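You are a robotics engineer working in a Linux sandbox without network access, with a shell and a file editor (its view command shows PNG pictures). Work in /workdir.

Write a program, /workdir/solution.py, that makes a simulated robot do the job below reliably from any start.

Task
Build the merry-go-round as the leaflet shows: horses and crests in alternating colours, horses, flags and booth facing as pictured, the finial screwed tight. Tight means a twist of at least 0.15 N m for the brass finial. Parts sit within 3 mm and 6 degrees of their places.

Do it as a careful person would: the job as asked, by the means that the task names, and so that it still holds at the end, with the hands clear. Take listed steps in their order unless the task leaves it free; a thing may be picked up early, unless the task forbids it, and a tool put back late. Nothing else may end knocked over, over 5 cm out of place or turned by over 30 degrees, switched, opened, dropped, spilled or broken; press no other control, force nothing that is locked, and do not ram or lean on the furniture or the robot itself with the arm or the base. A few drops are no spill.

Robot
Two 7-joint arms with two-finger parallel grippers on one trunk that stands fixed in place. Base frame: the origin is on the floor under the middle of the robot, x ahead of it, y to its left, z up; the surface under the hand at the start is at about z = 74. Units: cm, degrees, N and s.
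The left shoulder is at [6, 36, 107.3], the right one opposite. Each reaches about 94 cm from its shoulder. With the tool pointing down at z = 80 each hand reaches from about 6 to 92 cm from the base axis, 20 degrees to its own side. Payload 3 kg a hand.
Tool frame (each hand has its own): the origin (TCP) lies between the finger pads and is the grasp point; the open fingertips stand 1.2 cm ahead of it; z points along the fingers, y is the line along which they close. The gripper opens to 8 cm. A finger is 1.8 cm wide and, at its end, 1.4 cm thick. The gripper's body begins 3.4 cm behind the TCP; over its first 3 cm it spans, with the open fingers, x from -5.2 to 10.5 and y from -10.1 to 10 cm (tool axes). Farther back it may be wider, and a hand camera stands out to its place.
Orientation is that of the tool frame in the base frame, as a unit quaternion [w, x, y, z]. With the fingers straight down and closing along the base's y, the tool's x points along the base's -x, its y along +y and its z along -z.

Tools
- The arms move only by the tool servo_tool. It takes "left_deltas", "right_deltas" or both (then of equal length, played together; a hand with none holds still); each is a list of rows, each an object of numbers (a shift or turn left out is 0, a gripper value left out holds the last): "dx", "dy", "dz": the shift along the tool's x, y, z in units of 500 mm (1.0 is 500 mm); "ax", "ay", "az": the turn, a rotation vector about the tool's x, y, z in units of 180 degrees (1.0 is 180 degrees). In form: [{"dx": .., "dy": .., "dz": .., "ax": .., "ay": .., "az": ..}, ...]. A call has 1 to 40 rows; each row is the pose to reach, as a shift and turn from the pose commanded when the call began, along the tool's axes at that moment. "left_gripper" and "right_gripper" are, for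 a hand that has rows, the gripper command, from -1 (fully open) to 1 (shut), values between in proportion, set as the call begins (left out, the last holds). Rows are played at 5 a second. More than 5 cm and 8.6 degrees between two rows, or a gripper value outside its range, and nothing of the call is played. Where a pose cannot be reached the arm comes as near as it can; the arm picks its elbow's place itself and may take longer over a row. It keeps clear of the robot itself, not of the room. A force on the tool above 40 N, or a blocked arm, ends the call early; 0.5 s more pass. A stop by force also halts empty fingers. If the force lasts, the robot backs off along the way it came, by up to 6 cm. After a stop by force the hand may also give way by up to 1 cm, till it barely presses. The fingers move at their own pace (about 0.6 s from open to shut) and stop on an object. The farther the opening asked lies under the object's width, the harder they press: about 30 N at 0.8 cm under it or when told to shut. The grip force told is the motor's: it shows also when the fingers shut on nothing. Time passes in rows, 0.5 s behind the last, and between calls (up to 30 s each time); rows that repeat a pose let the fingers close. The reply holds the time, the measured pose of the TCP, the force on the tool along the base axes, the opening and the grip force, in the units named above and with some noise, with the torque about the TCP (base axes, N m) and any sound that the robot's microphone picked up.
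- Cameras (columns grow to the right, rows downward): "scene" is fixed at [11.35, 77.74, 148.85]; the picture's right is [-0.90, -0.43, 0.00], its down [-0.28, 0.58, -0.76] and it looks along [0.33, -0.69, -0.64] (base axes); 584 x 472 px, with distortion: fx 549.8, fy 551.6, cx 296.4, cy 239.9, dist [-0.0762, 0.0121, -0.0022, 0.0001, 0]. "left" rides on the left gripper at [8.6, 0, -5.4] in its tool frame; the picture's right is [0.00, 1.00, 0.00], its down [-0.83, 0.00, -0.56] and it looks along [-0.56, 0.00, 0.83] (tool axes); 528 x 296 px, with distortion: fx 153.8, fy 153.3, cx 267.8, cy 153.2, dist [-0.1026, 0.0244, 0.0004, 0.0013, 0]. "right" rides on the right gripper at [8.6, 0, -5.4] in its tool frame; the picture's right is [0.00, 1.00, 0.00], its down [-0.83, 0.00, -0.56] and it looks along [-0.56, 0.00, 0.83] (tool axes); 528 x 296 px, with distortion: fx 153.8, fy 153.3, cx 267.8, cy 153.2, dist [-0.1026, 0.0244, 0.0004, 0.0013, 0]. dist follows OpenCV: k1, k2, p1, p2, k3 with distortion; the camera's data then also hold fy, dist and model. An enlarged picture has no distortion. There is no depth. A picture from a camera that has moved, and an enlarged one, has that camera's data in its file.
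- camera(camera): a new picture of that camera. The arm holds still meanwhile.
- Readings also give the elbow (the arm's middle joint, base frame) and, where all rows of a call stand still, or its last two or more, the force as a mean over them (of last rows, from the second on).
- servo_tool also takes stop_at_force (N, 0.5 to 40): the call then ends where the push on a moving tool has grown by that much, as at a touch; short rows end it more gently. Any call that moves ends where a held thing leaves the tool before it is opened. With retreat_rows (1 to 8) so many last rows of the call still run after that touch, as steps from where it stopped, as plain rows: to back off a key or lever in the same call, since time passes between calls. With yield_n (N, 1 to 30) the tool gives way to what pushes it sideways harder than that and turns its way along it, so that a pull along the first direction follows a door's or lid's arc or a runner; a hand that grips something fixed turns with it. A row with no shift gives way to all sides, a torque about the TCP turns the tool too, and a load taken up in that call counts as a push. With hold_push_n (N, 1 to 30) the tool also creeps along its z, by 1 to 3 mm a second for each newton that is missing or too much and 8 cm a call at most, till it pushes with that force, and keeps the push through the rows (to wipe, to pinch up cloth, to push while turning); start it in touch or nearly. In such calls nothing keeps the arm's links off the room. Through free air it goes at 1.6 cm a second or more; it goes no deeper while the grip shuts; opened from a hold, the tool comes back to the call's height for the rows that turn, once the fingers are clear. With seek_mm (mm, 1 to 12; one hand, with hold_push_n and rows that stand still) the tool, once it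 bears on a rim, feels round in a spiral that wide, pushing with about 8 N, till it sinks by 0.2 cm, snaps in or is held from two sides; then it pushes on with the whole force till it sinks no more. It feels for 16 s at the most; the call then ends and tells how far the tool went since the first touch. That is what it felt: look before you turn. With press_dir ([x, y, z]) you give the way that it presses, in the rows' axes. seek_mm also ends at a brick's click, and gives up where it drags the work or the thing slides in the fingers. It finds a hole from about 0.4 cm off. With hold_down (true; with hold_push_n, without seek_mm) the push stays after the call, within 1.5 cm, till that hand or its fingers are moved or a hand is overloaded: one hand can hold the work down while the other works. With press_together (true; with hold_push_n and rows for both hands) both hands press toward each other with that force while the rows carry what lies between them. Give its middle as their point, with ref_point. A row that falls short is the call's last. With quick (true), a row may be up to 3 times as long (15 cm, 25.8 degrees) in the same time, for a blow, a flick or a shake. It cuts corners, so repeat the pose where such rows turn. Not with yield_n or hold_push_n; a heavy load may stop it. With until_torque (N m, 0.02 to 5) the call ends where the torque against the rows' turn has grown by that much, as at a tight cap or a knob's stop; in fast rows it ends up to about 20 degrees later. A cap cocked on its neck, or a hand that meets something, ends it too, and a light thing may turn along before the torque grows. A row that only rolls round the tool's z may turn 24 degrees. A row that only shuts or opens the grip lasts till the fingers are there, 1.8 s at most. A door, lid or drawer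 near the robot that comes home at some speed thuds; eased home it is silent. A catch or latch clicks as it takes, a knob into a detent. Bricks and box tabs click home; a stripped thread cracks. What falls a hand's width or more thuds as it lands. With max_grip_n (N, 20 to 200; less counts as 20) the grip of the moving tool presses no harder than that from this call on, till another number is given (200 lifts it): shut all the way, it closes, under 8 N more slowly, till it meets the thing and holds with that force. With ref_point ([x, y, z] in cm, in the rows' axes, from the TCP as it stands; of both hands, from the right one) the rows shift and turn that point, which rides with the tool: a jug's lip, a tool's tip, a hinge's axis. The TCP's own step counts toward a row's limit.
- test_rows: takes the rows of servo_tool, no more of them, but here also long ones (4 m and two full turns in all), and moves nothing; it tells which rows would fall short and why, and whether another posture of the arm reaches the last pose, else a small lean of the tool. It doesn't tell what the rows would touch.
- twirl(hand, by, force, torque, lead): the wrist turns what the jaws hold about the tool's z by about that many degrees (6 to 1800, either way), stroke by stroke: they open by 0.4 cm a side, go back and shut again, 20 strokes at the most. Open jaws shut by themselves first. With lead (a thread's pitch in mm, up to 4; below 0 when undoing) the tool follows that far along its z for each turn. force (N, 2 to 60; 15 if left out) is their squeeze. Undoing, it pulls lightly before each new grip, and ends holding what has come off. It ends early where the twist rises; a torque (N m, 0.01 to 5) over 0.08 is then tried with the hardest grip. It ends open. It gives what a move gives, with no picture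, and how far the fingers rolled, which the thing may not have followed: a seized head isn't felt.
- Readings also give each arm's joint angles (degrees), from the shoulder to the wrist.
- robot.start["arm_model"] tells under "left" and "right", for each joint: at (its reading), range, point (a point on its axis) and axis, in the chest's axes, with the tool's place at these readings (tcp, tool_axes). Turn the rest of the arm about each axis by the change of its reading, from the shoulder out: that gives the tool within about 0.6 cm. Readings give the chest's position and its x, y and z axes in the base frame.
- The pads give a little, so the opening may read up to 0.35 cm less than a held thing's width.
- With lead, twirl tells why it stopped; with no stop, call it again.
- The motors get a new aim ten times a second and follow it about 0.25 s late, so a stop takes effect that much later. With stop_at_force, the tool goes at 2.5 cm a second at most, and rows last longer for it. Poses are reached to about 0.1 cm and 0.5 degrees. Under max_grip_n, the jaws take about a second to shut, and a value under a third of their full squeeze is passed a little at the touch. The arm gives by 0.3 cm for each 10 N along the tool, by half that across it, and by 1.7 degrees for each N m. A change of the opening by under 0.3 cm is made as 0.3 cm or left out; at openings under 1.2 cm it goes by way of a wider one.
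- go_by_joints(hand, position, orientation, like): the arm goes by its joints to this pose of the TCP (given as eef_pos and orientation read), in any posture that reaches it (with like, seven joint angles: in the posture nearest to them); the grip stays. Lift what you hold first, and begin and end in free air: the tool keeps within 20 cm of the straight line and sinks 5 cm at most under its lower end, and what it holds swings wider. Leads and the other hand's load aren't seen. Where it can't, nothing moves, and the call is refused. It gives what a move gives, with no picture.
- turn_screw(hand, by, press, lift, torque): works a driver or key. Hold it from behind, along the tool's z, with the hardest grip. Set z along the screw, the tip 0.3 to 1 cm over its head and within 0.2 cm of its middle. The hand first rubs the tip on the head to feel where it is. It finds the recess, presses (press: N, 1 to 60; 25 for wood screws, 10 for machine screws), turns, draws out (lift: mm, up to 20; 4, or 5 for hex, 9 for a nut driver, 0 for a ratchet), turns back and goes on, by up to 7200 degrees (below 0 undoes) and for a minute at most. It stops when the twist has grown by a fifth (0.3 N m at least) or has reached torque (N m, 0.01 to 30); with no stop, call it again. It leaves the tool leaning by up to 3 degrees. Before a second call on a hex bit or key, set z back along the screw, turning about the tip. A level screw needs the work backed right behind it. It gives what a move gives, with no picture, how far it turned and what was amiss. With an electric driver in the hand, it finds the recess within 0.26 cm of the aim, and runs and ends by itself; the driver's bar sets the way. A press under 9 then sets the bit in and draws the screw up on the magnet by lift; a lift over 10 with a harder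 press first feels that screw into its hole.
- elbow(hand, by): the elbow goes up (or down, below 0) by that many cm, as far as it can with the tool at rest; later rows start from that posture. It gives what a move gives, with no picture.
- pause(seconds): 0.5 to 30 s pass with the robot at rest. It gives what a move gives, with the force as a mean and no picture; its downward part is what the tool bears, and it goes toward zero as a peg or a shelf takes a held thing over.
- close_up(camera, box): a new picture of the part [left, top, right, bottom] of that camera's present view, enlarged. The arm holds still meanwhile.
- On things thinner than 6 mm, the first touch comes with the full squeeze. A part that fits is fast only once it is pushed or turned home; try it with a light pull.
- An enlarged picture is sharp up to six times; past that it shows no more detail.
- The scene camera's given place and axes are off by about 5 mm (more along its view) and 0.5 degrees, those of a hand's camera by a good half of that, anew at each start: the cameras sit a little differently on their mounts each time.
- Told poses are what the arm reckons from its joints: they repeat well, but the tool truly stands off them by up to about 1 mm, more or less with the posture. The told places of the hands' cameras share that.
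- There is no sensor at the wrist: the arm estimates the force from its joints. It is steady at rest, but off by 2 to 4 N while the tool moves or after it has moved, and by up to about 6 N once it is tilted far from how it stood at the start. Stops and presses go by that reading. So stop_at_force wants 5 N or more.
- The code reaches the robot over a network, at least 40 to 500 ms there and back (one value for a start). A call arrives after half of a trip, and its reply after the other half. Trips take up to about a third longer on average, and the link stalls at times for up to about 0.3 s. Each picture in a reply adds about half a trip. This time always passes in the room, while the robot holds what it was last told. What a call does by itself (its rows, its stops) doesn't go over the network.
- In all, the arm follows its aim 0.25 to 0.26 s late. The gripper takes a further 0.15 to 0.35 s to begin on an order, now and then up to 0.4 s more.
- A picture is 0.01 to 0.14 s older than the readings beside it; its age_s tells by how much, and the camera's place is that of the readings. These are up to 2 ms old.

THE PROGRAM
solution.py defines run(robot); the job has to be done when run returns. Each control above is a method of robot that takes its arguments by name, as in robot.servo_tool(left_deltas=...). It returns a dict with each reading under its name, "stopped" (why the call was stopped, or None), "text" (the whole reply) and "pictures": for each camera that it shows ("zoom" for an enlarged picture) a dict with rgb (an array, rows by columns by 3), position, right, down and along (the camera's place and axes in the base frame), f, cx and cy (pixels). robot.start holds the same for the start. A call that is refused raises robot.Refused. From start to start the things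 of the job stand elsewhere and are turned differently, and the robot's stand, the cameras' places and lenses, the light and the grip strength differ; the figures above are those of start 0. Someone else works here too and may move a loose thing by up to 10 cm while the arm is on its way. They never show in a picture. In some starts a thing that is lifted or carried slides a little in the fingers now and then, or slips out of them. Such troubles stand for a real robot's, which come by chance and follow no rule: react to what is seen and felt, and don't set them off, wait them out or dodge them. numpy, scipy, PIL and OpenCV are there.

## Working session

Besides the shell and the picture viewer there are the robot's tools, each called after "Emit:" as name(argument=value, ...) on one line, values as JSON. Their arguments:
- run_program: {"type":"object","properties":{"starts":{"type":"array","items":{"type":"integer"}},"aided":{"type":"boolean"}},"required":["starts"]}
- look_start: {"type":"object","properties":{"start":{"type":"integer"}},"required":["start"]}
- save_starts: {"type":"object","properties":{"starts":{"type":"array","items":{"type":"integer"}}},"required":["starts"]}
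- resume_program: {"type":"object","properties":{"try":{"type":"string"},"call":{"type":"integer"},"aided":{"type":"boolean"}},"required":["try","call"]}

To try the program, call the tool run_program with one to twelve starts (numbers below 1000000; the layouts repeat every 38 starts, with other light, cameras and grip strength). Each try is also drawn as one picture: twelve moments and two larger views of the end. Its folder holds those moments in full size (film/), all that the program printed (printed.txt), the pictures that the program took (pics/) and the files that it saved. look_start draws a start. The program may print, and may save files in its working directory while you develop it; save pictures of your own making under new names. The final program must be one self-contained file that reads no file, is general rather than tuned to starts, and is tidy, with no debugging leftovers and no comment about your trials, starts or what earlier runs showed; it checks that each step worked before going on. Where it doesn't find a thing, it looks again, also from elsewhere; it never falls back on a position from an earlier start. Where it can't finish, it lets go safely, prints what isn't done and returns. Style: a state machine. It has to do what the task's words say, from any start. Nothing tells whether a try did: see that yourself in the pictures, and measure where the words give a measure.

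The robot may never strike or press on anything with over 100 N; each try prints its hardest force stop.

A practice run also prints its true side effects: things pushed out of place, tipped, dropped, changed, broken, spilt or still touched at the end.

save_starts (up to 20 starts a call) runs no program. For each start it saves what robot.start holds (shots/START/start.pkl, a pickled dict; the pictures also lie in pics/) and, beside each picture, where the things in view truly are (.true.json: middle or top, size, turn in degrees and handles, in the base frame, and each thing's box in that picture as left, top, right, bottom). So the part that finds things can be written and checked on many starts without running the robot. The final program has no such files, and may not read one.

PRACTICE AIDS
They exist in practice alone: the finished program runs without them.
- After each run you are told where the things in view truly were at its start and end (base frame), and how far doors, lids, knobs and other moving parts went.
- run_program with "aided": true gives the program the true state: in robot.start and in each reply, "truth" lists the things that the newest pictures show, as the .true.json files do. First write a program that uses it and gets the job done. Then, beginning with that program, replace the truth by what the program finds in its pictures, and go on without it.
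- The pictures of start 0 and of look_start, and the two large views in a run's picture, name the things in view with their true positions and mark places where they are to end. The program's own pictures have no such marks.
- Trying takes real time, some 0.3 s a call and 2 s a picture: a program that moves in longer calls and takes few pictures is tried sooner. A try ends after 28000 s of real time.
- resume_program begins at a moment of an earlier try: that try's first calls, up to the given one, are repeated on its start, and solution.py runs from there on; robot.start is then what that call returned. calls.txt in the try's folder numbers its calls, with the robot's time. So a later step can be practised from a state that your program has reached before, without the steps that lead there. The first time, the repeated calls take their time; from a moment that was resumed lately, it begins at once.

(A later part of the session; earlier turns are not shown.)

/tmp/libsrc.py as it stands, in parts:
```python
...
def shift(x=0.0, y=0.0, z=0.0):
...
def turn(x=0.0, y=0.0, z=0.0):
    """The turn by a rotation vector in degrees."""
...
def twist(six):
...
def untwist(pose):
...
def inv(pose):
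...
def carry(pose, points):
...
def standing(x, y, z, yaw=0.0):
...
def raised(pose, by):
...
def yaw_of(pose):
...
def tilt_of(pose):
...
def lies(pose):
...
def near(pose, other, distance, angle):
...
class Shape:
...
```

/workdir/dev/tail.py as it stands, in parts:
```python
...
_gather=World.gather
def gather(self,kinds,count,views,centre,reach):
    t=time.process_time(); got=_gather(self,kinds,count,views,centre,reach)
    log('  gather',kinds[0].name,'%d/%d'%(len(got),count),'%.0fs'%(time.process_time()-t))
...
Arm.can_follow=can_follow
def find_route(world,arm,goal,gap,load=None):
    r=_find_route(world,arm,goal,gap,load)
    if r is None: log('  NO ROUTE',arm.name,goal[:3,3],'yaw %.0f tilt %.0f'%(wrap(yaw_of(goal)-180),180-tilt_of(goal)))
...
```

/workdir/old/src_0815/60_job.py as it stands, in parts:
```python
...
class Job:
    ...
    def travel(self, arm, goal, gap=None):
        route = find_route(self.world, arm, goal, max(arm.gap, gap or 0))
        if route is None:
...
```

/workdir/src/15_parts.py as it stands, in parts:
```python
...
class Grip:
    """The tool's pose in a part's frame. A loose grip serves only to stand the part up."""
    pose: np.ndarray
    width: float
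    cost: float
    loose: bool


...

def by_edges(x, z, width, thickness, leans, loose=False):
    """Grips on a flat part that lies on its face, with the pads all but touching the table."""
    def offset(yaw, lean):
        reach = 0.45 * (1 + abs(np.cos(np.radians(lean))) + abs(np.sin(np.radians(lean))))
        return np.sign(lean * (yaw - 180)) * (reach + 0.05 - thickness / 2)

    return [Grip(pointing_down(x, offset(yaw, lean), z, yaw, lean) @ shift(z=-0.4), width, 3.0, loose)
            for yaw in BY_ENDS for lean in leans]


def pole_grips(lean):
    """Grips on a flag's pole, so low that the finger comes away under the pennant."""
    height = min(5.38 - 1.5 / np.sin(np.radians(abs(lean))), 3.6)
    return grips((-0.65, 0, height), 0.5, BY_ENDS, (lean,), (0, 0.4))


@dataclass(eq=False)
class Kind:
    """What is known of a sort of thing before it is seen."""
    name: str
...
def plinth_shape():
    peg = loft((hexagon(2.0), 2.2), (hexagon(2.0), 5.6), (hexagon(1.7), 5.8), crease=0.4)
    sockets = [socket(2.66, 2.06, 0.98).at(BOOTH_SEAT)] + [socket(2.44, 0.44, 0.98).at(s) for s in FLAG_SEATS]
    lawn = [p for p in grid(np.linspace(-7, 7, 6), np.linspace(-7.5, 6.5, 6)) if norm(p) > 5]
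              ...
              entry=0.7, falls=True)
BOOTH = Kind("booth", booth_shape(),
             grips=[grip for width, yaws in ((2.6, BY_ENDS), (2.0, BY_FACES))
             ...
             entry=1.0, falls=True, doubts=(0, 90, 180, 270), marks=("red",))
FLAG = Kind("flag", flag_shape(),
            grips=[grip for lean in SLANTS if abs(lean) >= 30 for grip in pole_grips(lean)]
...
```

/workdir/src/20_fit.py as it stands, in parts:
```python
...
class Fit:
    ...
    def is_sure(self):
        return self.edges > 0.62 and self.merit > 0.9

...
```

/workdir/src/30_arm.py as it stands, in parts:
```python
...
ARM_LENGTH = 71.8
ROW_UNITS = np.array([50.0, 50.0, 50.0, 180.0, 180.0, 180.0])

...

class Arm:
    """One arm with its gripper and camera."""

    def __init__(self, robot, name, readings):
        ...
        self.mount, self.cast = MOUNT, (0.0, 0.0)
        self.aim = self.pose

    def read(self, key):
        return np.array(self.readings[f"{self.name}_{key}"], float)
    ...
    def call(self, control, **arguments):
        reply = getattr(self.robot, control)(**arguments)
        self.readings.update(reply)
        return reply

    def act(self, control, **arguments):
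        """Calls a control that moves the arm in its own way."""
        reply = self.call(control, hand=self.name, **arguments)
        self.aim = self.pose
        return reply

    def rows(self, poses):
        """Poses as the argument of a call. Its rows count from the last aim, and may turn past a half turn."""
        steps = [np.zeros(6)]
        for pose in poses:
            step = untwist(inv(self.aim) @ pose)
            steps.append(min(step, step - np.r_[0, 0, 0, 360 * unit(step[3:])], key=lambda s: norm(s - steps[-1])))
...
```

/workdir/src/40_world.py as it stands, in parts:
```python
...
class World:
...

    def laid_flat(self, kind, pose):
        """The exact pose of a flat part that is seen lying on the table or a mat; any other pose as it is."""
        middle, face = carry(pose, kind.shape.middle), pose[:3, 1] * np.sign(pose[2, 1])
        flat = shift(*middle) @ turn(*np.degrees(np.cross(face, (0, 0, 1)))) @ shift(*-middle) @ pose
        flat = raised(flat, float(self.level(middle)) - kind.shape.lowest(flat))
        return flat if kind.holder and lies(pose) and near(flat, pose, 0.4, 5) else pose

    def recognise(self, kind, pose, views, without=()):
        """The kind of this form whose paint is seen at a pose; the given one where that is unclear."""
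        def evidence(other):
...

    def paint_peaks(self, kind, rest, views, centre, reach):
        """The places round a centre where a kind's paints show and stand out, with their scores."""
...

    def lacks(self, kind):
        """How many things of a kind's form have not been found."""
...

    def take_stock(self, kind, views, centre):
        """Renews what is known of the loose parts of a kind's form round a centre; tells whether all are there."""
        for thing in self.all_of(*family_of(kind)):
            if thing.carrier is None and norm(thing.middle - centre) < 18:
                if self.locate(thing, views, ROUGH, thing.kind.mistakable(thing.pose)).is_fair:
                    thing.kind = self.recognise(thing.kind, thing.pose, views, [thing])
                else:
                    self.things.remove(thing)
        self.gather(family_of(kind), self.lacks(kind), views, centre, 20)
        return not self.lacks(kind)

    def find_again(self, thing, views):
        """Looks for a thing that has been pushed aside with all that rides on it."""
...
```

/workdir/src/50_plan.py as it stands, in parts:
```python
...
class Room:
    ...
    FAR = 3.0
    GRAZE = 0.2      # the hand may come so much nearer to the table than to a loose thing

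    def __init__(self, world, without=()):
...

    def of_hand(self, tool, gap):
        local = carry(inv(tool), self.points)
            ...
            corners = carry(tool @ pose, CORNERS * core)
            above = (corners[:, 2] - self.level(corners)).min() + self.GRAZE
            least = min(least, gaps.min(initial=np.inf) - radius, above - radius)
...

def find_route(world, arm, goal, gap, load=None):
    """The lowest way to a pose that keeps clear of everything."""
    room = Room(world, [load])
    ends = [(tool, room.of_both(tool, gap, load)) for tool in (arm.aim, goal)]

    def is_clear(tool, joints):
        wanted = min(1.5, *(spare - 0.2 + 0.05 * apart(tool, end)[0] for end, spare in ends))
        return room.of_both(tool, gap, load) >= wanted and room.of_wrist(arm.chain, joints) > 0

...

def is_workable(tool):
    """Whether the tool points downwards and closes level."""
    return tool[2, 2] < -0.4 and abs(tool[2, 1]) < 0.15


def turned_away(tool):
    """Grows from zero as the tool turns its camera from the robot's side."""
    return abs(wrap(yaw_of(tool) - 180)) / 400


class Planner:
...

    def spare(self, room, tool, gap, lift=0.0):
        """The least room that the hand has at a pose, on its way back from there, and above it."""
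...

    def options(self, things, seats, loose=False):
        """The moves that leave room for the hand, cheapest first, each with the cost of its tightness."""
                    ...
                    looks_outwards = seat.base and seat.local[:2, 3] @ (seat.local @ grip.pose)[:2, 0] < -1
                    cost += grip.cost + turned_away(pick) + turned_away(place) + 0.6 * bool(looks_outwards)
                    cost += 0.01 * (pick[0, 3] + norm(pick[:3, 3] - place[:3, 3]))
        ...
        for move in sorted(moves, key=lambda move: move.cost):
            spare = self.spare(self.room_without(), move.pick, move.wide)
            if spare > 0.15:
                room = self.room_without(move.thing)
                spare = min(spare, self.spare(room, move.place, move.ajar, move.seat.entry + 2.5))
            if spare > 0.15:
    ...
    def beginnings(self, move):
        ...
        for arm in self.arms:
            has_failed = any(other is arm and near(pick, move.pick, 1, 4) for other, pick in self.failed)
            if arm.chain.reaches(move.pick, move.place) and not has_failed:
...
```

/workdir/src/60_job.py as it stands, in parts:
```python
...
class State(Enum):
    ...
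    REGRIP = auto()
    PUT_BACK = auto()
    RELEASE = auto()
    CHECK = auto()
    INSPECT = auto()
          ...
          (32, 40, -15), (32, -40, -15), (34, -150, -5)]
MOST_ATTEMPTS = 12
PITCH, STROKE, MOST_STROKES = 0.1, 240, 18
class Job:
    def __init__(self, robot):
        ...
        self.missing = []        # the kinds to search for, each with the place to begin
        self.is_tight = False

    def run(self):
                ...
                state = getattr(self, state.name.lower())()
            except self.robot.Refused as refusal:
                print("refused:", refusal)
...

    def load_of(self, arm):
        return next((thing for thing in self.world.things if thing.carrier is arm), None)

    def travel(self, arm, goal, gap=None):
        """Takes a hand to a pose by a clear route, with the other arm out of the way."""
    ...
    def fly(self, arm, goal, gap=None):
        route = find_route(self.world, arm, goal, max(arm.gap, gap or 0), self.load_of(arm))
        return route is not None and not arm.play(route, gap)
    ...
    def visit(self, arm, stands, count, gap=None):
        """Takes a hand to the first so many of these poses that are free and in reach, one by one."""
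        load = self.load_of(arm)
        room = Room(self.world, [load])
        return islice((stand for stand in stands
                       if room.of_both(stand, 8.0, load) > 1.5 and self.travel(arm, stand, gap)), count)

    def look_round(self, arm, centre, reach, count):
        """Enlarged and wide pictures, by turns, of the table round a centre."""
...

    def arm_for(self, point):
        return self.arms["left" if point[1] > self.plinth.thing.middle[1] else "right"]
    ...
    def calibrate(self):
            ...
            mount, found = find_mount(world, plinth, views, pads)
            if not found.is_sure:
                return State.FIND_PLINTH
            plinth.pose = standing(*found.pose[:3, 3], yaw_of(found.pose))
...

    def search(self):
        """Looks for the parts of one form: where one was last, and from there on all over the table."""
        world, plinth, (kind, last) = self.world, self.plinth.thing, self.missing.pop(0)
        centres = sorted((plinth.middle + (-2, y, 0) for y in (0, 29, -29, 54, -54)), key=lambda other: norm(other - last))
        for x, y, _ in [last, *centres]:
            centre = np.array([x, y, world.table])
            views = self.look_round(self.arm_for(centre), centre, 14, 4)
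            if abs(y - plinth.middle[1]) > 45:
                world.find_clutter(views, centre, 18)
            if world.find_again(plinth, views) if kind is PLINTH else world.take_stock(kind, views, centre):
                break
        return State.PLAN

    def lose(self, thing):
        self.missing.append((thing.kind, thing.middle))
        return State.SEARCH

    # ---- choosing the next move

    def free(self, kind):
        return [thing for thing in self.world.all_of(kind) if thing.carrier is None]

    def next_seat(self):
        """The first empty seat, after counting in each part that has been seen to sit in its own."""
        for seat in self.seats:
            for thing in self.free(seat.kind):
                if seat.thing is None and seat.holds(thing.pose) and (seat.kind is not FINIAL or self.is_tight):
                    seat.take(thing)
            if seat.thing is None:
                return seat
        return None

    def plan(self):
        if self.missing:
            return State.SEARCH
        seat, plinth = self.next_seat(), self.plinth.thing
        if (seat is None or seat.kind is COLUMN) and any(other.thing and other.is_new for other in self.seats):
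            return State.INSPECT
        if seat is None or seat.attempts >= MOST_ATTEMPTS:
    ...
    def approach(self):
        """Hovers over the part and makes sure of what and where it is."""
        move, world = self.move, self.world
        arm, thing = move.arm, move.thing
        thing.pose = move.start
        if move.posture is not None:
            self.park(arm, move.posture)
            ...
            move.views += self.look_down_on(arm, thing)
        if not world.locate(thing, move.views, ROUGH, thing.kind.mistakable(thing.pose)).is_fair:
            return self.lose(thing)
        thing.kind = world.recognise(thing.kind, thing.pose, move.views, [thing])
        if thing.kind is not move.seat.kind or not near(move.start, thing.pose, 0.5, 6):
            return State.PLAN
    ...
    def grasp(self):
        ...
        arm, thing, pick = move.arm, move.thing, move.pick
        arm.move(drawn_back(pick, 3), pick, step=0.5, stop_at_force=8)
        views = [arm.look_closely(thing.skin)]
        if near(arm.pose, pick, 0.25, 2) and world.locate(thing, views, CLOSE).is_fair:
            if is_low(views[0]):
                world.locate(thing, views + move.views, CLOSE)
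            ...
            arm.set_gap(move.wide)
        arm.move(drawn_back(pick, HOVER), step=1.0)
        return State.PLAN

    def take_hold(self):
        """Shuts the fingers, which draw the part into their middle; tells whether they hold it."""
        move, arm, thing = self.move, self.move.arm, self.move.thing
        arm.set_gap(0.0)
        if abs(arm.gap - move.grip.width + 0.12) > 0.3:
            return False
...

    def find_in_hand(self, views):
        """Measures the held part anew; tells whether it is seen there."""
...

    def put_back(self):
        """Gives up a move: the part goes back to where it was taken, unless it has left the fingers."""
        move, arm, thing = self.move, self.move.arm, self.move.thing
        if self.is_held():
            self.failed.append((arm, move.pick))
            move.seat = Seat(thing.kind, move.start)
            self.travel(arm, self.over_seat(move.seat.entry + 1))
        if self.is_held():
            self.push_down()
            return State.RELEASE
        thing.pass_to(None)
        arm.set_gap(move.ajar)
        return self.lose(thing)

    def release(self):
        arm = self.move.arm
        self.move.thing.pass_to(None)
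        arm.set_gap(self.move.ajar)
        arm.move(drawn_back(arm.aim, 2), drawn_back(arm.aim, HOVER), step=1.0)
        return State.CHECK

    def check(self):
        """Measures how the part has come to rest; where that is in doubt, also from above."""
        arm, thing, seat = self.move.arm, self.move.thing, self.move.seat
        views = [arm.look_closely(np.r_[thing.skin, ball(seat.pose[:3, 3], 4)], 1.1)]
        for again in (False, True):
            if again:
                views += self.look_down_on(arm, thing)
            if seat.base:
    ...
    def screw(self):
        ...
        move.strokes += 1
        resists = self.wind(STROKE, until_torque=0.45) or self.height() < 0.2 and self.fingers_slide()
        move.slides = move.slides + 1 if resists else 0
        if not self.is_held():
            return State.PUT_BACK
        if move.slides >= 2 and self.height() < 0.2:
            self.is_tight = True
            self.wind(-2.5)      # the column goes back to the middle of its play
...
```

```bash
cd /workdir/dev; cp -r ../src /workdir/dev/src_027; python - <<'E'
from ed import *
# ---- parts
sub(15,"socket(2.66, 2.06, 0.98)","socket(2.64, 2.04, 0.98)")
sub(15,'''    """The tool's pose in a part's frame. A loose grip serves only to stand the part up."""
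    pose: np.ndarray
    width: float
    cost: float
    loose: bool
''','''    """The tool's pose in a part's frame."""
    pose: np.ndarray
    width: float
    cost: float
    loose: bool              # it serves only to stand the part up
    grazes: bool = False     # the fingers all but touch the table
''')
between_(15,"def by_edges(","def pole_grips",'''def by_edges(x, z, width, thickness, leans, loose=False):
    """Grips on a flat part that lies on its face."""
    def offset(yaw, lean):
        reach = 0.45 * (1 + abs(np.cos(np.radians(lean))) + abs(np.sin(np.radians(lean))))
        return np.sign(lean * (yaw - 180)) * (reach + 0.1 - thickness / 2)

    return [Grip(pointing_down(x, offset(yaw, lean), z, yaw, lean) @ shift(z=-0.4), width, 3.0, loose, True)
            for yaw in BY_ENDS for lean in leans]


def booth_grips():
    """Grips on the walls or on the eaves, also off centre to keep off the table when the booth lies."""
    return [Grip(standing(0, 0, z, yaw) @ pointing_down(-np.sign(lean) * out, 0, 0, 0, lean) @ shift(z=-0.4),
                 width + eaves, abs(lean) / 40 + 2 * out + eaves, abs(lean) == 90)
            for width, yaws in ((2.6, BY_ENDS), (2.0, BY_FACES)) for z, eaves in ((2.3, 0.0), (3.6, 0.4))
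            for yaw, lean, out in product(yaws, (0, -90, *SLANTS, 90), (0, 0.4))]


''')
between_(15,'BOOTH = Kind("booth"','FLAG = Kind("flag",','''BOOTH = Kind("booth", booth_shape(), grips=booth_grips() + lengthwise(4.8),
             entry=1.0, falls=True, doubts=(0, 90, 180, 270), marks=("red",))
''')
# ---- fit
sub(20,"return self.edges > 0.62 and self.merit > 0.9","return self.edges > 0.62 and self.merit > 0.9 or self.edges > 0.78 and self.merit > 0.75")
# ---- arm
sub(30,'''ROW_UNITS = ''','''EMPTY_GAP = 0.12
ROW_UNITS = ''')
sub(30,'''class Arm:
''','''class Dropped(Exception):
    """A part has left the fingers."""


class Arm:
''')
sub(30,'''        self.aim = self.pose

    def read''','''        self.aim, self.load = self.pose, None

    def read''')
sub(30,'''        self.readings.update(reply)
        return reply
''','''        self.readings.update(reply)
        if self.load and self.gap < EMPTY_GAP:
            self.aim = self.pose
            raise Dropped
        return reply

    def take(self, thing, local):
        self.load, thing.carrier, thing.local = thing, self, local

    def let_go(self, gap):
        self.load.pass_to(None)
        self.load = None
        self.set_gap(gap)
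''')
# ---- world
between_(40,"    def laid_flat(","    def recognise(",'''    def laid_flat(self, kind, pose):
        """The exact pose of a flat part that is seen lying on the table or a mat; any other pose as it is."""
        middle, face = carry(pose, kind.shape.middle), pose[:3, 1] * np.sign(pose[2, 1])
        flat = shift(*middle) @ turn(*np.degrees(np.cross(face, (0, 0, 1)))) @ shift(*-middle) @ pose
        flat = raised(flat, float(self.level(middle)) - kind.shape.lowest(flat))
        is_flat = np.abs(carry(flat, kind.shape.ends) - carry(pose, kind.shape.ends)).max() < 0.35
        return flat if kind.holder and lies(pose) and is_flat else pose

''')
between_(40,"    def paint_peaks(","    def lacks(",'''    def fresh_pixels(self, view, paint):
        """A mask of a view without the patches where known parts show a paint."""
        mask = np.ones(view.size[::-1], np.uint8)
        for thing in self.things:
            marks = carry(thing.pose, thing.kind.shape.dabs[thing.kind.shape.paints == paint])
            if thing.kind.grips and view.frames(marks).any():
                hull = cv2.convexHull(np.clip(view.project(marks), -999, 999).astype(np.int32))
                cv2.fillConvexPoly(mask, hull, 0)
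                cv2.polylines(mask, [hull], True, 0, int(view.scale(thing.middle)) + 2)
        return mask

    def paint_peaks(self, kind, rest, views, centre, reach, lifts):
        """The places round a centre, at these heights over the ground, where a kind's paints stand out; with scores."""
        shape = kind.shape
        step = max(shape.radius / 12, 0.25)
        rim, half = int(1.2 * shape.radius / step) + 6, int(reach / step)
        axis = step * np.arange(-half - rim, half + rim + 1)
        places = (grid(axis, axis) + centre[:2]).reshape(len(axis), len(axis), 2)
        places = np.dstack([places, self.level(places)])
        paints = sorted(set(shape.paints) & {PAINT[name] for name in kind.marks})
        masks = {paint: [self.fresh_pixels(view, paint) for view in views] for paint in paints}

        @lru_cache(None)
        def layer(paint, height):
            points = places + (0, 0, height * step)
            total, weight = 0.0, 0.5 * len(views)
            for view, mask in zip(views, masks[paint]):
                pixels = view.project(points).astype(np.float32)
                seen = cv2.remap(mask, pixels, None, cv2.INTER_NEAREST) * view.scale(centre)
                total += seen * view.feature(view.level(centre, 0.7 * step), pixels, 2 + paint)
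                weight += seen
            return total / weight

        def share(paint, points):
            cells = np.rint(points / step).astype(int) + (rim, rim, 0)
            return np.mean([layer(paint, z)[x:x + 2 * half + 1, y:y + 2 * half + 1] for x, y, z in cells], axis=0)

        def score(pose):
            marks = [carry(turn(z=yaw) @ pose, shape.dabs) for yaw in range(0, 360, 15)]
            inside = np.max([np.mean([np.log(share(paint, points[shape.paints == paint]) + 0.1) for paint in paints], 0)
                             for points in marks], axis=0)
            around = np.c_[ring(1.2 * shape.radius + 1, 12), np.full(12, carry(pose, shape.middle)[2])]
            return (np.exp(inside) - 0.1) * (1 - min((share(paint, around) for paint in paints), key=np.mean))

        scores = np.array([score(raised(rest, lift)) for lift in lifts])
        peaks = (scores >= maximum_filter(scores, (3, 9, 9))) & (scores > 0.08)
        middles = np.array([places[rim:-rim, rim:-rim] + (0, 0, lift) for lift in lifts])
        return list(zip(scores[peaks], middles[peaks]))

    def settle(self, kind, pose, views, askew):
        """The best fit of a thing that rests near a pose, turned any way round its middle, and perhaps askew."""
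        shape, middle = kind.shape, shift(*carry(pose, kind.shape.middle))
        sightings = self.sightings(shape, pose, views)
        if not sightings:
            return Fit()
        slack = max(shape.radius / 10, 0.35)
        spread = np.array([slack, slack, 0.2, 2.0, 2.0, 8]) / np.repeat([1, max(shape.radius / 8, 1)], 3)
        spread += askew * np.array([0.1, 0.1, 0.3, 8, 8, 0])
        steps = RANDOM.normal(size=(1500 if askew else 300, 6)) * spread * (1, 1, askew, askew, askew, 1)
        trials = []
        for yaw in np.arange(0, 360 if lies(pose) else kind.period, 2.5 * spread[5]):
            problem = posing(sightings, middle @ turn(z=yaw) @ inv(middle) @ pose, spread)
            values, score = problem.best_step(np.zeros(6), steps, slack / 2 * (1 + askew))
            trials.append((score, problem.poses_for(values)[0]))
        trials.sort(key=lambda trial: -trial[0])
        spread *= 0.5, 0.5, 1, 1, 1, 0.5
        found = best(fit(sightings, pose, spread, tries=1 + 2 * askew) for _, pose in trials[:3])
        if found.edges < 0.35:
            return found
        middle = shift(*carry(found.pose, shape.middle))
        poses = [middle @ turn(z=180) @ inv(middle) @ found.pose, *kind.mistakable(found.pose)]
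        return best([found, *(fit(sightings, pose, spread, tries=1) for pose in poses)])

    def is_taken(self, kind, pose):
        """Whether a known part is where a thing would be."""
        middle = carry(pose, kind.shape.middle)
        return any(norm(thing.middle - middle) < 1.2 or np.linalg.norm(thing.skin - middle, axis=1).min() < 0.3
                   for thing in self.things if thing.kind.grips)

    def gather(self, kinds, count, views, centre, reach, askew=False):
        """Adds so many things of one form from round a centre, as far as they are seen.

        A thing that has fallen may be askew: it may lie on others or lean on them.
        """
        added, doubtful, rests = [], [], kinds[0].rests()
        lifts = np.arange(0.4, 13, 1.2) if askew else [0.0]

        def add(kind, found):
            if len(added) < count and not self.is_taken(kind, found.pose):
                added.append(self.add(self.recognise(kind, found.pose, views), self.laid_flat(kind, found.pose)))

        while rests and len(added) < count:
            before = len(added)
            peaks = [(score, kind, shift(*place) @ rests[0]) for kind in kinds
                     for score, place in self.paint_peaks(kind, rests[0], views, centre, reach, lifts)]
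            peaks.sort(key=lambda peak: -peak[0])
            free = (peak[1:] for peak in peaks if len(added) < count and not self.is_taken(*peak[1:]))
            for kind, pose in islice(free, count - before + 3):
                found = self.settle(kind, pose, views, askew)
                if found.is_sure:
                    add(kind, found)
                elif found.is_fair:
                    doubtful.append((kind, found))
            rests = rests[len(added) == before:]
        for kind, found in sorted(doubtful, key=lambda guess: -guess[1].merit):
            add(kind, found)
        for thing in added:
            is_on_mat = abs(thing.pose[2, 3] - self.table - MAT_HEIGHT) < 0.4
            if thing.kind.holder and is_on_mat and tilt_of(thing.pose) < 10 and not self.holder_of(thing):
                self.add(thing.kind.holder, standing(*thing.pose[:3, 3], yaw_of(thing.pose)))
        self.clutter = self.clutter[self.is_unexplained(self.clutter)]
        return added

''')
between_(40,"    def take_stock(","    def find_again(",'''    def take_stock(self, kind, views, centre):
        """Renews the poses and paints of the loose parts of a kind's form round a centre; forgets those not seen."""
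        for thing in self.all_of(*family_of(kind)):
            if thing.carrier is None and norm(thing.middle - centre) < 15:
                if self.locate(thing, views, ROUGH, thing.kind.mistakable(thing.pose)).edges > 0.5:
                    thing.kind = self.recognise(thing.kind, thing.pose, views, [thing])
                else:
                    self.things.remove(thing)

''')
# ---- plan
sub(50,'''    GRAZE = 0.2      # the hand may come so much nearer to the table than to a loose thing
''','')
sub(50,"def of_hand(self, tool, gap):","def of_hand(self, tool, gap, grazes=False):")
sub(50,".min() + self.GRAZE",".min() + 0.4 * grazes")
between_(50,"    def spare(self","    def options(",'''    def spare(self, room, tool, gap, grazes, lift=0.0):
        """The least room that the hand has at a pose, on its way back from there, and above it."""
        key = room, gap, (tool + 1e-6).round(2).tobytes()
        if key not in self.spares:
            poses = [drawn_back(tool, by) for by in (0, 1, 2, 4, HOVER)]
            poses += [raised(tool, by) for by in np.arange(lift, 0.5, -1.5)]
            self.spares[key] = Room.FAR
            for pose in poses:
                if self.spares[key] > 0:
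                    self.spares[key] = min(self.spares[key], room.of_hand(pose, gap, grazes))
        return self.spares[key]

''')
sub(50,"self.spare(self.room_without(), move.pick, move.wide)","self.spare(self.room_without(), move.pick, move.wide, move.grip.grazes)")
sub(50,"move.place, move.ajar, move.seat.entry + 2.5))","move.place, move.ajar, move.grip.grazes, move.seat.entry + 2.5))")
sub(50,'''def is_workable(tool):
    """Whether the tool points downwards and closes level."""
    return tool[2, 2] < -0.4 and abs(tool[2, 1]) < 0.15
''','''def is_workable(tool):
    """Whether the tool points downwards and closes about level."""
    return tool[2, 2] < -0.4 and abs(tool[2, 1]) < 0.45
''')
sub(50,"near(pick, move.pick, 1, 4)","near(pick, move.pick, 1, 12)")
sub(50,"def find_route(world, arm, goal, gap, load=None):\n    \"\"\"The lowest way to a pose that keeps clear of everything.\"\"\"\n    room = Room(world, [load])\n    ends = [(tool, room.of_both(tool, gap, load))","def find_route(world, arm, goal, gap):\n    \"\"\"The lowest way to a pose that keeps clear of everything.\"\"\"\n    room = Room(world, [arm.load])\n    ends = [(tool, room.of_both(tool, gap, arm.load))")
sub(50,"return room.of_both(tool, gap, load) >= wanted","return room.of_both(tool, gap, arm.load) >= wanted")
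# ---- job
sub(60,"    PUT_BACK = auto()\n","    PUT_BACK = auto()\n    RECOVER = auto()\n")
sub(60,"MOST_ATTEMPTS = 12","MOST_ATTEMPTS = 15")
sub(60,"        self.is_tight = False\n","        self.least_edges = 0.56  # the share of its edges by which a loose part is believed to be there\n        self.is_tight = False\n")
sub(60,'''            except self.robot.Refused as refusal:''','''            except Dropped:
                state = State.RECOVER
            except self.robot.Refused as refusal:''')
sub(60,'''    def load_of(self, arm):
        return next((thing for thing in self.world.things if thing.carrier is arm), None)

''','')
sub(60,"max(arm.gap, gap or 0), self.load_of(arm))","max(arm.gap, gap or 0))")
sub(60,'''        load = self.load_of(arm)
        room = Room(self.world, [load])
''','''        room = Room(self.world, [arm.load])
''')
sub(60,"room.of_both(stand, 8.0, load) > 1.5","room.of_both(stand, 8.0, arm.load) > 1.5")
between_(60,"    def look_round(","    def arm_for(",'''    def look_round(self, arm, centre, reach, count, swing=0.0):
        """Enlarged and wide pictures, by turns, of the table round a centre."""
        stands = [viewpoint(centre, distance, yaw * SIDE[arm.name] + swing, lean) for distance, yaw, lean in STANDS]
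        square = centre + grid((-reach, reach), (-reach, reach), (0,))
        return [view for _ in self.visit(arm, stands, count, 8.0)
                for view in (arm.look_closely(square, 1.0), arm.look())]

    def look_down_on(self, arm, thing, count=1):
        """More pictures of a thing, from above and from other sides."""
        stands = [viewpoint(thing.middle, distance, yaw_of(arm.aim) - 180 + side)
                  for distance, side in product((18, 24, 30), (35, -35, 80, -80))]
        return [arm.look_closely(thing.skin, 1.6) for _ in self.visit(arm, stands, count)]

''')
between_(60,"    def search(","    # ---- choosing",'''    def search(self):
        """Looks for the parts of one form: where one was last, and from there on all over the table."""
        world, plinth, (kind, last) = self.world, self.plinth.thing, self.missing.pop(0)
        centres = sorted((plinth.middle + (-2, y, 0) for y in (0, 29, -29, 54, -54)), key=lambda other: norm(other - last))
        for x, y, _ in [last, *centres]:
            centre = np.array([x, y, world.table])
            arm = self.arm_for(centre)
            views = self.look_round(arm, centre, 14, 4, RANDOM.uniform(-20, 20))
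            if abs(y - plinth.middle[1]) > 45:
                world.find_clutter(views, centre, 18)
            if world.find_again(plinth, views) if kind is PLINTH else self.find_rest(arm, kind, views, centre):
                return State.PLAN
        self.least_edges -= 0.05
        return State.PLAN

    def find_rest(self, arm, kind, views, centre):
        """Counts in what is seen of a form and bears a closer look; tells whether all are there."""
        world = self.world
        world.take_stock(kind, views, centre)
        for askew in (False, True):
            for thing in world.gather(family_of(kind), world.lacks(kind), views, centre, 20, askew):
                if not self.is_seen(thing, self.look_down_on(arm, thing, 2)):
                    world.things.remove(thing)
        return not world.lacks(kind)

    def is_seen(self, thing, views):
        """Measures a loose part and tells whether it is there."""
        found = self.world.locate(thing, views, ROUGH, thing.kind.mistakable(thing.pose))
        thing.kind = self.world.recognise(thing.kind, thing.pose, views, [thing])
        return found.is_fair and found.edges > self.least_edges

    def lose(self, thing):
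        self.missing.append((thing.kind, thing.middle))
        if thing.kind is not PLINTH:
            self.world.things.remove(thing)
        return State.SEARCH

''')
sub(60,'''        move, world = self.move, self.world
        arm, thing = move.arm, move.thing
        thing.pose = move.start
''','''        move, arm, thing = self.move, self.move.arm, self.move.thing
        thing.pose = move.start
''')
sub(60,'''        if not world.locate(thing, move.views, ROUGH, thing.kind.mistakable(thing.pose)).is_fair:
            return self.lose(thing)
        thing.kind = world.recognise(thing.kind, thing.pose, move.views, [thing])
''','''        if not self.is_seen(thing, move.views):
            return self.lose(thing)
''')
sub(60,'''        arm.move(drawn_back(pick, 3), pick, step=0.5, stop_at_force=8)
''','''        arm.move(drawn_back(pick, 3), pick, step=0.5, stop_at_force=8)
        if move.grip.grazes and arm.move(raised(pick, -0.45), step=0.1, stop_at_force=6):
            arm.move(raised(arm.pose, 0.1))
''')
sub(60,"if near(arm.pose, pick, 0.25, 2) and","if near(arm.pose, pick, 0.25 + 0.25 * move.grip.grazes, 2) and")
sub(60,'''        arm.move(drawn_back(pick, HOVER), step=1.0)
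        return State.PLAN
''','''        arm.move(drawn_back(pick, HOVER), step=1.0)
        self.failed.append((arm, pick))
        return State.PLAN
''')
between_(60,"        arm.set_gap(0.0)\n","    def find_in_hand",'''        if arm.set_gap(0.0) or not self.is_held():
            return False
        offset = untwist(inv(move.grip.pose) @ inv(thing.pose) @ arm.pose) * (1, 0, 1, 0, 1, 0)
        move.held = inv(move.grip.pose @ twist(offset))
        arm.take(thing, move.held)
        return True

    def is_held(self):
        """Whether the fingers press on something as wide as the place of the grip."""
        arm, width = self.move.arm, self.move.grip.width
        return max(width - 0.37, EMPTY_GAP) < arm.gap < width + 0.2 and arm.read("grip_force") > 8

''')
between_(60,"    def put_back(","    def check(",'''    def put_back(self):
        """Gives up a move: the part goes back to where it was taken."""
        move, arm, thing = self.move, self.move.arm, self.move.thing
        self.failed.append((arm, move.pick))
        move.seat = Seat(thing.kind, move.start)
        self.travel(arm, self.over_seat(move.seat.entry + 2.5))
        self.find_in_hand([arm.look_closely(thing.skin, 1.3)])
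        arm.move(self.over_seat(move.seat.entry + 0.3), step=0.5, angle=3, stop_at_force=8)
        self.push_down()
        return State.RELEASE

    def recover(self):
        """A part has slipped out of the fingers, and is looked for under them."""
        thing = self.move.thing
        self.move.arm.let_go(self.move.ajar)
        thing.pose = standing(*thing.pose[:2, 3], self.world.table, yaw_of(thing.pose))
        return self.lose(thing)

    def release(self):
        arm = self.move.arm
        if arm.load:
            arm.let_go(self.move.ajar)
        else:
            arm.set_gap(self.move.ajar)
        arm.move(drawn_back(arm.aim, 2), drawn_back(arm.aim, HOVER), step=1.0)
        return State.CHECK

''')
sub(60,'''        resists = self.wind(STROKE, until_torque=0.45) or self.height() < 0.2 and self.fingers_slide()
''','''        resists = self.wind(STROKE, until_torque=0.45)
        if self.height() < 0.2:
            if resists:
                self.wind(8)     # a stop backs off a little
            resists = self.fingers_slide()
''')
sub(60,'''        thing.pass_to(None)
        arm.set_gap(move.ajar)
        self.wind_back()''','''        arm.let_go(move.ajar)
        self.wind_back()''')
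sub(60,'''            load = self.load_of(arm)
            if load:
                arm.move(raised(arm.aim, self.world.table - load.skin[:, 2].min())''','''            if arm.load:
                arm.move(raised(arm.aim, self.world.table - arm.load.skin[:, 2].min())''')
# simpler let_go: tolerate no load
sub(30,'''        self.load.pass_to(None)
        self.load = None
''','''        if self.load:
            self.load.pass_to(None)
        self.load = None
''')
sub(60,'''        if arm.load:
            arm.let_go(self.move.ajar)
        else:
            arm.set_gap(self.move.ajar)
''','''        arm.let_go(self.move.ajar)
''')
E
grep -n "load_of\|GRAZE\|is_taken" ../src/*.py; cat dr.py
```

```text
../src/40_world.py:196:    def is_taken(self, kind, pose):
../src/40_world.py:211:            if len(added) < count and not self.is_taken(kind, found.pose):
../src/40_world.py:219:            free = (peak[1:] for peak in peaks if len(added) < count and not self.is_taken(*peak[1:]))
from st import *
import os
for d in sorted(sum((glob.glob('/workdir/runs/'+a+'*') for a in sys.argv[1:]),[])):
    r=d.split('/')[-1]; f=sorted(glob.glob(d+'/st/*_PLAN.pkl'))[0]; job=loadstate(r,int(os.path.basename(f)[:4]))
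    for s,l in zip(job.seats[-2:],FLAG_SEATS): s.local=l
    t=time.time(); p=job.plinth.thing.middle[:2].round(); out=dryrun(job,True)
    print(r[9:],p,'%.0fs'%(time.time()-t),'; '.join(out),flush=True)
```

```bash
cd /workdir/dev; python - <<'E'
from ed import *
sub(60,'''        self.missing.append((thing.kind, thing.middle))
        if thing.kind is not PLINTH:
            self.world.things.remove(thing)
''','''        self.missing.append((thing.kind, thing.middle))
''')
sub(40,"norm(thing.middle - centre) < 15","norm((thing.middle - centre)[:2]) < 15")
sub(40,"thing.kind.mistakable(thing.pose)).edges > 0.5:","thing.kind.mistakable(thing.pose)).is_sure:")
sub(40,"np.arange(0.4, 13, 1.2)","np.arange(0.4, 16, 1.2)")
sub(50,"cost += grip.cost + turned_away(pick) + turned_away(place)","cost += grip.cost + awkwardness(pick) + awkwardness(place)")
sub(50,'''def turned_away(tool):
    """Grows from zero as the tool turns its camera from the robot's side."""
    return abs(wrap(yaw_of(tool) - 180)) / 400
''','''def awkwardness(tool):
    """Grows from zero as the tool turns its camera from the robot's side, or closes on a slope."""
    return abs(wrap(yaw_of(tool) - 180)) / 400 + 4 * abs(tool[2, 1])
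''')
E
sed -i 's/def find_route(world,arm,goal,gap,load=None):/def find_route(world,arm,goal,gap):/; s/_find_route(world,arm,goal,gap,load)/_find_route(world,arm,goal,gap)/; s/def gather(self,kinds,count,views,centre,reach):/def gather(self,kinds,count,views,centre,reach,askew=False):/; s/_gather(self,kinds,count,views,centre,reach)$/_gather(self,kinds,count,views,centre,reach,askew)/' tail.py; grep -n "_gather(" tail.py
cat > sv.py <<'E'
"""redo the survey's gathering offline"""
from st import *
import os
for d in sorted(sum((glob.glob('/workdir/runs/'+a+'*') for a in sys.argv[1:]),[])):
    r=d.split('/')[-1]; num=lambda f:int(os.path.basename(f)[:4])
    fs=sorted(glob.glob(d+'/st/*')); i=[k for k,f in enumerate(fs) if 'SURVEY' in f][0]
    job=loadstate(r,num(fs[i])); old=loadstate(r,num(fs[i+1])).world; W=job.world; V=getviews(r); t=time.time()
    W.all_of(LEAFLET)[0].pose=old.all_of(LEAFLET)[0].pose; m=job.plinth.thing.middle; out=[]
    for name,side in SIDE.items():
        vs=[asview(V[n]) for n in V if num(fs[i])<n<=num(fs[i+1]) and V[n]['hand']==name]; c=np.array([m[0]-1,m[1]+30*side,W.table])
        for kinds,count in KIT[name]:
            got=W.gather(kinds,count,vs,c,12 if MAT in kinds else 25)
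            if len(got)<count: out.append('%s %d/%d'%(kinds[0].name,len(got),count))
            for g in got:
                if not any(o.kind is g.kind and any(near(p,o.pose,0.5,8) for p in g.kind.alike(g.pose)) for o in old.things): out.append('new %s %s t%.0f'%(g.kind.name,g.middle.round(),tilt_of(g.pose)))
    print(r,'%.0fs'%(time.time()-t),out,flush=True); del V
E
(python sv.py 027_start7 027_start8[14] 026_start4 > /tmp/sv1.txt 2>&1 &) ; python sv.py 027_start8[56] 027_start9 026_start5 2>&1 | cut -c1-200; sleep 5; cut -c1-200 /tmp/sv1.txt
```

```text
60:    t=time.process_time(); got=_gather(self,kinds,count,views,centre,reach,askew)
026_start50 52s ['new mat [58. 28. 75.] t0', 'new booth [ 47. -35.  77.] t0', 'new finial [ 53. -35.  76.] t0']
026_start52 53s ['new column [ 42. -36.  80.] t0', 'new flag [ 38. -49.  78.] t0']
026_start54 45s []
026_start57 46s []
026_start59 45s ['new column [ 58. -33.  80.] t0', 'finial 0/1']
027_start85 58s ['new column [ 53. -24.  80.] t0']
027_start86 59s []
027_start90 51s ['new column [ 42. -36.  80.] t0']
027_start92 48s ['new finial [ 58. -41.  76.] t1']
027_start96 46s ['new finial [ 63. -26.  76.] t0']
027_start97 46s ['new white horse [75. 20. 79.] t1', 'finial 0/1']
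027_start98 25s ['new finial [ 43. -19.  75.] t88']
026_start40 47s ['new finial [ 66. -29.  76.] t0']
026_start42 52s []
026_start43 51s []
026_start46 41s ['new column [ 58. -37.  80.] t0']
026_start47 45s []
026_start48 66s []
027_start76 63s ['white horse 5/6', 'new blue crest [ 34. -26.  76.] t0']
027_start78 46s ['new column [ 61. -23.  80.] t0']
027_start79 67s ['new column [ 42. -24.  80.] t0']
027_start81 47s ['new column [ 45. -25.  80.] t0']
027_start84 35s ['new column [ 58. -37.  80.] t0']
```

```bash
cd /workdir/dev; grep -A6 -m1 'gather white horse' ../runs/027_start97/log.txt | cut -c1-70;  grep -A6 -m1 'gather white horse' ../runs/027_start76/log.txt | cut -c1-70; cat > q7.py <<'E'
from st import *
import os
for r in ('027_start76','027_start97'):
    d=rdir(r); num=lambda f:int(os.path.basename(f)[:4])
    fs=sorted(glob.glob(d+'/st/*')); i=[k for k,f in enumerate(fs) if 'SURVEY' in f][0]
    job=loadstate(r,num(fs[i])); W=job.world; V=getviews(r); m=job.plinth.thing.middle
    vs=[asview(V[n]) for n in V if num(fs[i])<n<=num(fs[i+1]) and V[n]['hand']=='left']; c=np.array([m[0]-1,m[1]+30,W.table])
    s0=W.settle
    def s(kind,pose,views,askew):
        f=s0(kind,pose,views,askew)
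        if kind in HORSES: print('  ',kind.name[:5],pose[:2,3].round(1),'t%.0f'%tilt_of(pose),'e%.2f p%.2f'%(f.edges,f.paint),f.pose[:3,3].round(1),'y%.0f'%yaw_of(f.pose))
        return f
    W.settle=s
    for kinds,count in KIT['left']: W.gather(kinds,count,vs,c,12 if MAT in kinds else 25)
E
python q7.py
```

```text
  gather white horse 6/6 7s
       brown horse [65.79 20.24 78.5 ] yaw -92 tilt 0 
       white horse [70.37 20.11 78.48] yaw -92 tilt 0 
       white horse [75.   19.96 78.48] yaw -95 tilt 0 
       white horse [58.53 39.44 78.55] yaw -91 tilt 0 
       brown horse [53.14 32.61 78.56] yaw -92 tilt 0 
       brown horse [53.35 39.6  78.56] yaw -92 tilt 0 
  gather white horse 6/6 22s
       brown horse [51.02 13.46 78.51] yaw -89 tilt 0 
       white horse [55.55 13.44 78.45] yaw -88 tilt 1 
       white horse [60.16 13.44 78.5 ] yaw -90 tilt 1 
       brown horse [37.96 25.54 78.48] yaw -89 tilt 0 
       brown horse [37.95 32.49 78.54] yaw -89 tilt 1 
       white horse [43.15 32.49 78.51] yaw -89 tilt 1 
   white [50.7 13.7] t0 e0.64 p0.26 [51.  13.6 74.6] y-89
   white [55.3 13.7] t0 e0.61 p0.51 [55.6 13.5 74.5] y-90
   white [59.6 13.4] t0 e0.64 p0.48 [60.2 13.6 74.6] y-88
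   brown [50.7 13.4] t0 e0.63 p0.74 [51.  13.5 74.6] y-89
   white [37.9 25.9] t0 e0.63 p0.19 [38.  25.6 74.6] y-89
   white [42.8 32.5] t0 e0.62 p0.36 [43.2 32.5 74.6] y-90
   white [57.6 12.7] t0 e0.49 p0.29 [57.5 12.7 74.7] y156
   white [47.7 12.1] t0 e0.20 p0.43 [47.9 12.8 74.6] y59
   brown [37.9 25.6] t0 e0.63 p0.38 [38.  25.6 74.6] y-89
   white [55.  14.1] t0 e0.61 p0.50 [55.6 13.5 74.5] y-90
   white [59.6 13.4] t0 e0.64 p0.49 [60.2 13.6 74.5] y-89
   white [37.9 25.9] t0 e0.62 p0.20 [37.9 25.6 74.6] y-90
   white [42.8 32.5] t0 e0.62 p0.36 [43.2 32.5 74.6] y-89
   white [57.6 12.7] t0 e0.48 p0.30 [57.4 12.7 74.7] y156
   white [52.3 15. ] t0 e0.33 p0.47 [52.9 14.6 74.6] y68
   white [57.6 14.4] t0 e0.39 p0.36 [58.9 13.9 74.7] y-143
   brown [37.9 25.6] t0 e0.63 p0.38 [38.  25.6 74.6] y-90
   white [47.7 32.7] t88 e0.18 p0.55 [51.1 26.6 74.9] y-125
   white [60.9 20.3] t88 e0.30 p0.48 [57.  15.6 75. ] y102
   white [57.6 16.3] t88 e0.30 p0.45 [53.9 13.1 74.9] y76
   white [61.5 14.3] t88 e0.30 p0.40 [65.   9.9 74.9] y-109
   white [38.5 27.5] t88 e0.23 p0.49 [38.  27.  74.9] y14
   white [40.5 31.8] t88 e0.27 p0.43 [40.1 31.2 74.9] y-3
   white [57.6 21.9] t88 e0.19 p0.50 [60.  21.7 75. ] y-23
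   white [44.4 34.7] t88 e0.23 p0.49 [41.2 32.5 74.9] y62
   brown [65.3 20.4] t0 e0.80 p0.83 [65.8 20.3 74.6] y-91
   white [58.4 39.5] t0 e0.82 p0.59 [58.5 39.5 74.6] y-91
   brown [53.2 32.6] t0 e0.80 p0.70 [53.1 32.7 74.7] y-92
   white [69.9 20.1] t0 e0.82 p0.63 [70.4 20.2 74.6] y-91
   white [74.5 20.1] t0 e0.80 p0.56 [75.  20.1 74.6] y-92
   brown [53.2 39.8] t0 e0.83 p0.73 [53.3 39.7 74.7] y-92
```

```bash
cd /workdir/dev; cat > q8.py <<'E'
from st import *
V=getviews('027_start76'); v=asview(V[45]); print(v.cast,V[45]['hand'])
cols=np.array([(255,0,0),(255,255,0),(0,200,0),(0,200,200),(0,0,255),(140,70,0),(230,200,160),(128,128,128)],np.uint8)
ims=[]
for n in (45,49):
    v=asview(V[n]); ims+=[v.rgb[::-1,::-1].copy(),cols[v.pyramid[0][...,2:].argmax(2)][::-1,::-1].copy()]
mont([cv2.resize(i,None,fx=1.4,fy=1.4) for i in ims],2,1,'/workdir/pics/a.png',list('abcd'))
E
python q8.py
```

```text
[-0.06  0.08] left
```

View /workdir/pics/a.png

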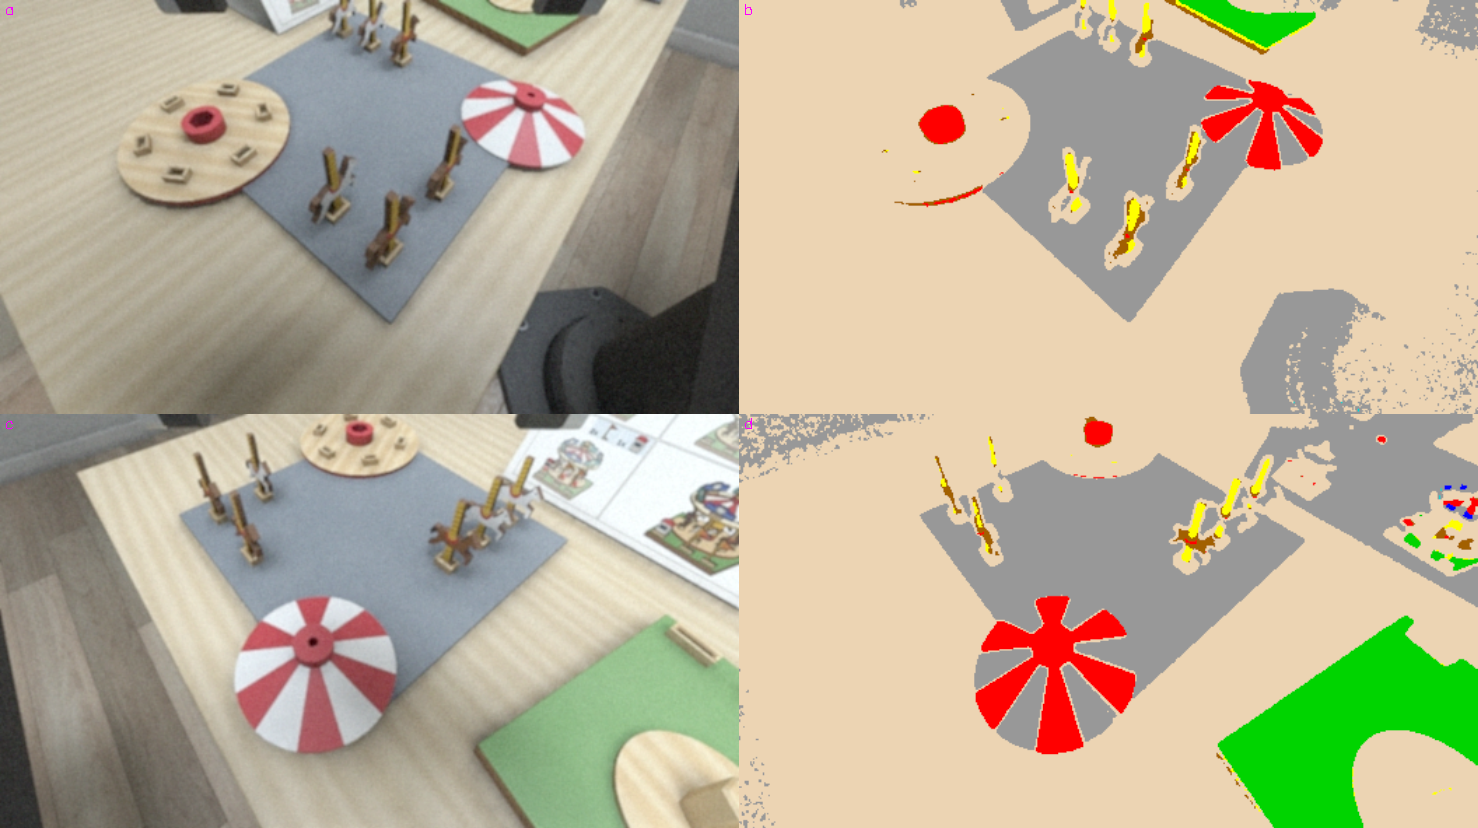

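```bash
cd /workdir/dev; python - <<'E'
from ed import *
sub(20,"return self.edges > 0.62 and self.merit > 0.9 or self.edges > 0.78 and self.merit > 0.75","return self.edges > 0.56 and self.merit > 0.68")
between_(40,"        added, doubtful, rests = ","        for kind, found in sorted(doubtful",'''        added, doubtful, tried, rests = [], [], [], kinds[0].rests()
        lifts = np.arange(0.4, 16, 1.2) if askew else [0.0]

        def is_open(kind, pose):
            return len(added) < count and not self.is_taken(kind, pose)

        def add(kind, found):
            if is_open(kind, found.pose):
                added.append(self.add(self.recognise(kind, found.pose, views), self.laid_flat(kind, found.pose)))

        while rests and len(added) < count:
            before = len(added)
            peaks = [(score, kind, shift(*place) @ rests[0]) for kind in kinds
                     for score, place in self.paint_peaks(kind, rests[0], views, centre, reach, lifts)]
            fresh = ((kind, pose) for _, kind, pose in sorted(peaks, key=lambda peak: -peak[0])
                     if is_open(kind, pose) and not any(near(pose, other, 0.7, 1) for other in tried))
            for kind, pose in islice(fresh, 2 * (count - before) + 3):
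                tried.append(pose)
                found = self.settle(kind, pose, views, askew)
                if found.is_sure:
                    add(kind, found)
                elif found.is_fair:
                    doubtful.append((kind, found))
            rests = rests[len(added) == before:]
''')
sub(60,"if not found.is_sure:\n                return State.FIND_PLINTH","if found.edges < 0.62:\n                return State.FIND_PLINTH")
E
sed -i "s/any(near(p,o.pose,0.5,8) for p/any(near(p,o.pose,0.5,8 if g.kind not in (COLUMN,FINIAL) else 31) for p/" sv.py
(python sv.py 027_start7 027_start8[14] 026_start4 > /tmp/sv1.txt 2>&1 &) ; python sv.py 027_start8[56] 027_start9 026_start5 2>&1 | grep -v '\[\]' | cut -c1-200; sleep 5; grep -v '\[\]' /tmp/sv1.txt | cut -c1-200; wc -l /tmp/sv1.txt
```

```text
026_start50 46s ['new mat [58. 28. 75.] t0', 'new booth [ 47. -35.  77.] t1']
026_start52 43s ['new flag [ 38. -49.  78.] t0']
026_start54 35s ['new booth [ 86. -18.  76.] t0']
026_start57 34s ['new finial [ 58. -32.  76.] t0']
026_start59 36s ['finial 0/1']
027_start86 35s ['new finial [ 59. -36.  76.] t0']
027_start90 35s ['new finial [ 43. -43.  76.] t0']
027_start92 37s ['new booth [ 85. -18.  76.] t0']
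027_start97 36s ['finial 0/1']
027_start98 30s ['new finial [ 43. -18.  76.] t0']
026_start42 42s ['new finial [ 56. -42.  76.] t0']
026_start43 34s ['new mat [47. 35. 74.] t0', 'new booth [ 77. -15.  76.] t0', 'new finial [ 34. -15.  76.] t0']
027_start76 42s ['new blue crest [ 34. -26.  76.] t0']
027_start79 38s ['new finial [ 48. -24.  76.] t0']
027_start81 34s ['new booth [ 76. -16.  76.] t0']
11 /tmp/sv1.txt
```

```bash
cd /workdir/dev; python - <<'E'
from ed import *
sub(20,"return self.edges > 0.56 and self.merit > 0.68","return self.edges > 0.62 and self.merit > 0.9")
sub(60,"if found.edges < 0.62:\n                return State.FIND_PLINTH","if not found.is_sure:\n                return State.FIND_PLINTH")
sub(40,"thing.kind.mistakable(thing.pose)).is_sure:","thing.kind.mistakable(thing.pose)).edges > 0.58:")
between_(40,"    def fresh_pixels(","    def paint_peaks(",'''    def fresh_pixels(self, view, paint):
        """A mask of a view without the leaflet and the patches where known parts show a paint."""
        mask = np.ones(view.size[::-1], np.uint8)
        for thing in self.things:
            shape = thing.kind.shape
            marks = thing.skin[::20] if thing.kind is LEAFLET else carry(thing.pose, shape.dabs[shape.paints == paint])
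            marks = marks[view.frames(marks, -50)]
            if len(marks) and thing.kind is not MAT:
                hull = cv2.convexHull(view.project(marks).astype(np.int32))
                cv2.fillConvexPoly(mask, hull, 0)
                cv2.polylines(mask, [hull], True, 0, int(view.scale(thing.middle)) + 2)
        return mask

''')
E
sed -i "s/8 if g.kind not in (COLUMN,FINIAL) else 31)/8 if g.kind not in (COLUMN,FINIAL,MAT) else 46)/; s/near(p,o.pose,0.5,/near(p,o.pose,0.9,/" sv.py
(python sv.py 027_start7 027_start8[14] 026_start4 > /tmp/sv1.txt 2>&1 &) ; python sv.py 027_start8[56] 027_start9 026_start5 2>&1 | grep -v '\[\]' | cut -c1-200; sleep 5; grep -v '\[\]' /tmp/sv1.txt | cut -c1-200; wc -l /tmp/sv1.txt
```

```text
Still running in the background as job /tmp/bash_jobs.1000/dffdfc5c2e2f (pid 7729).
```

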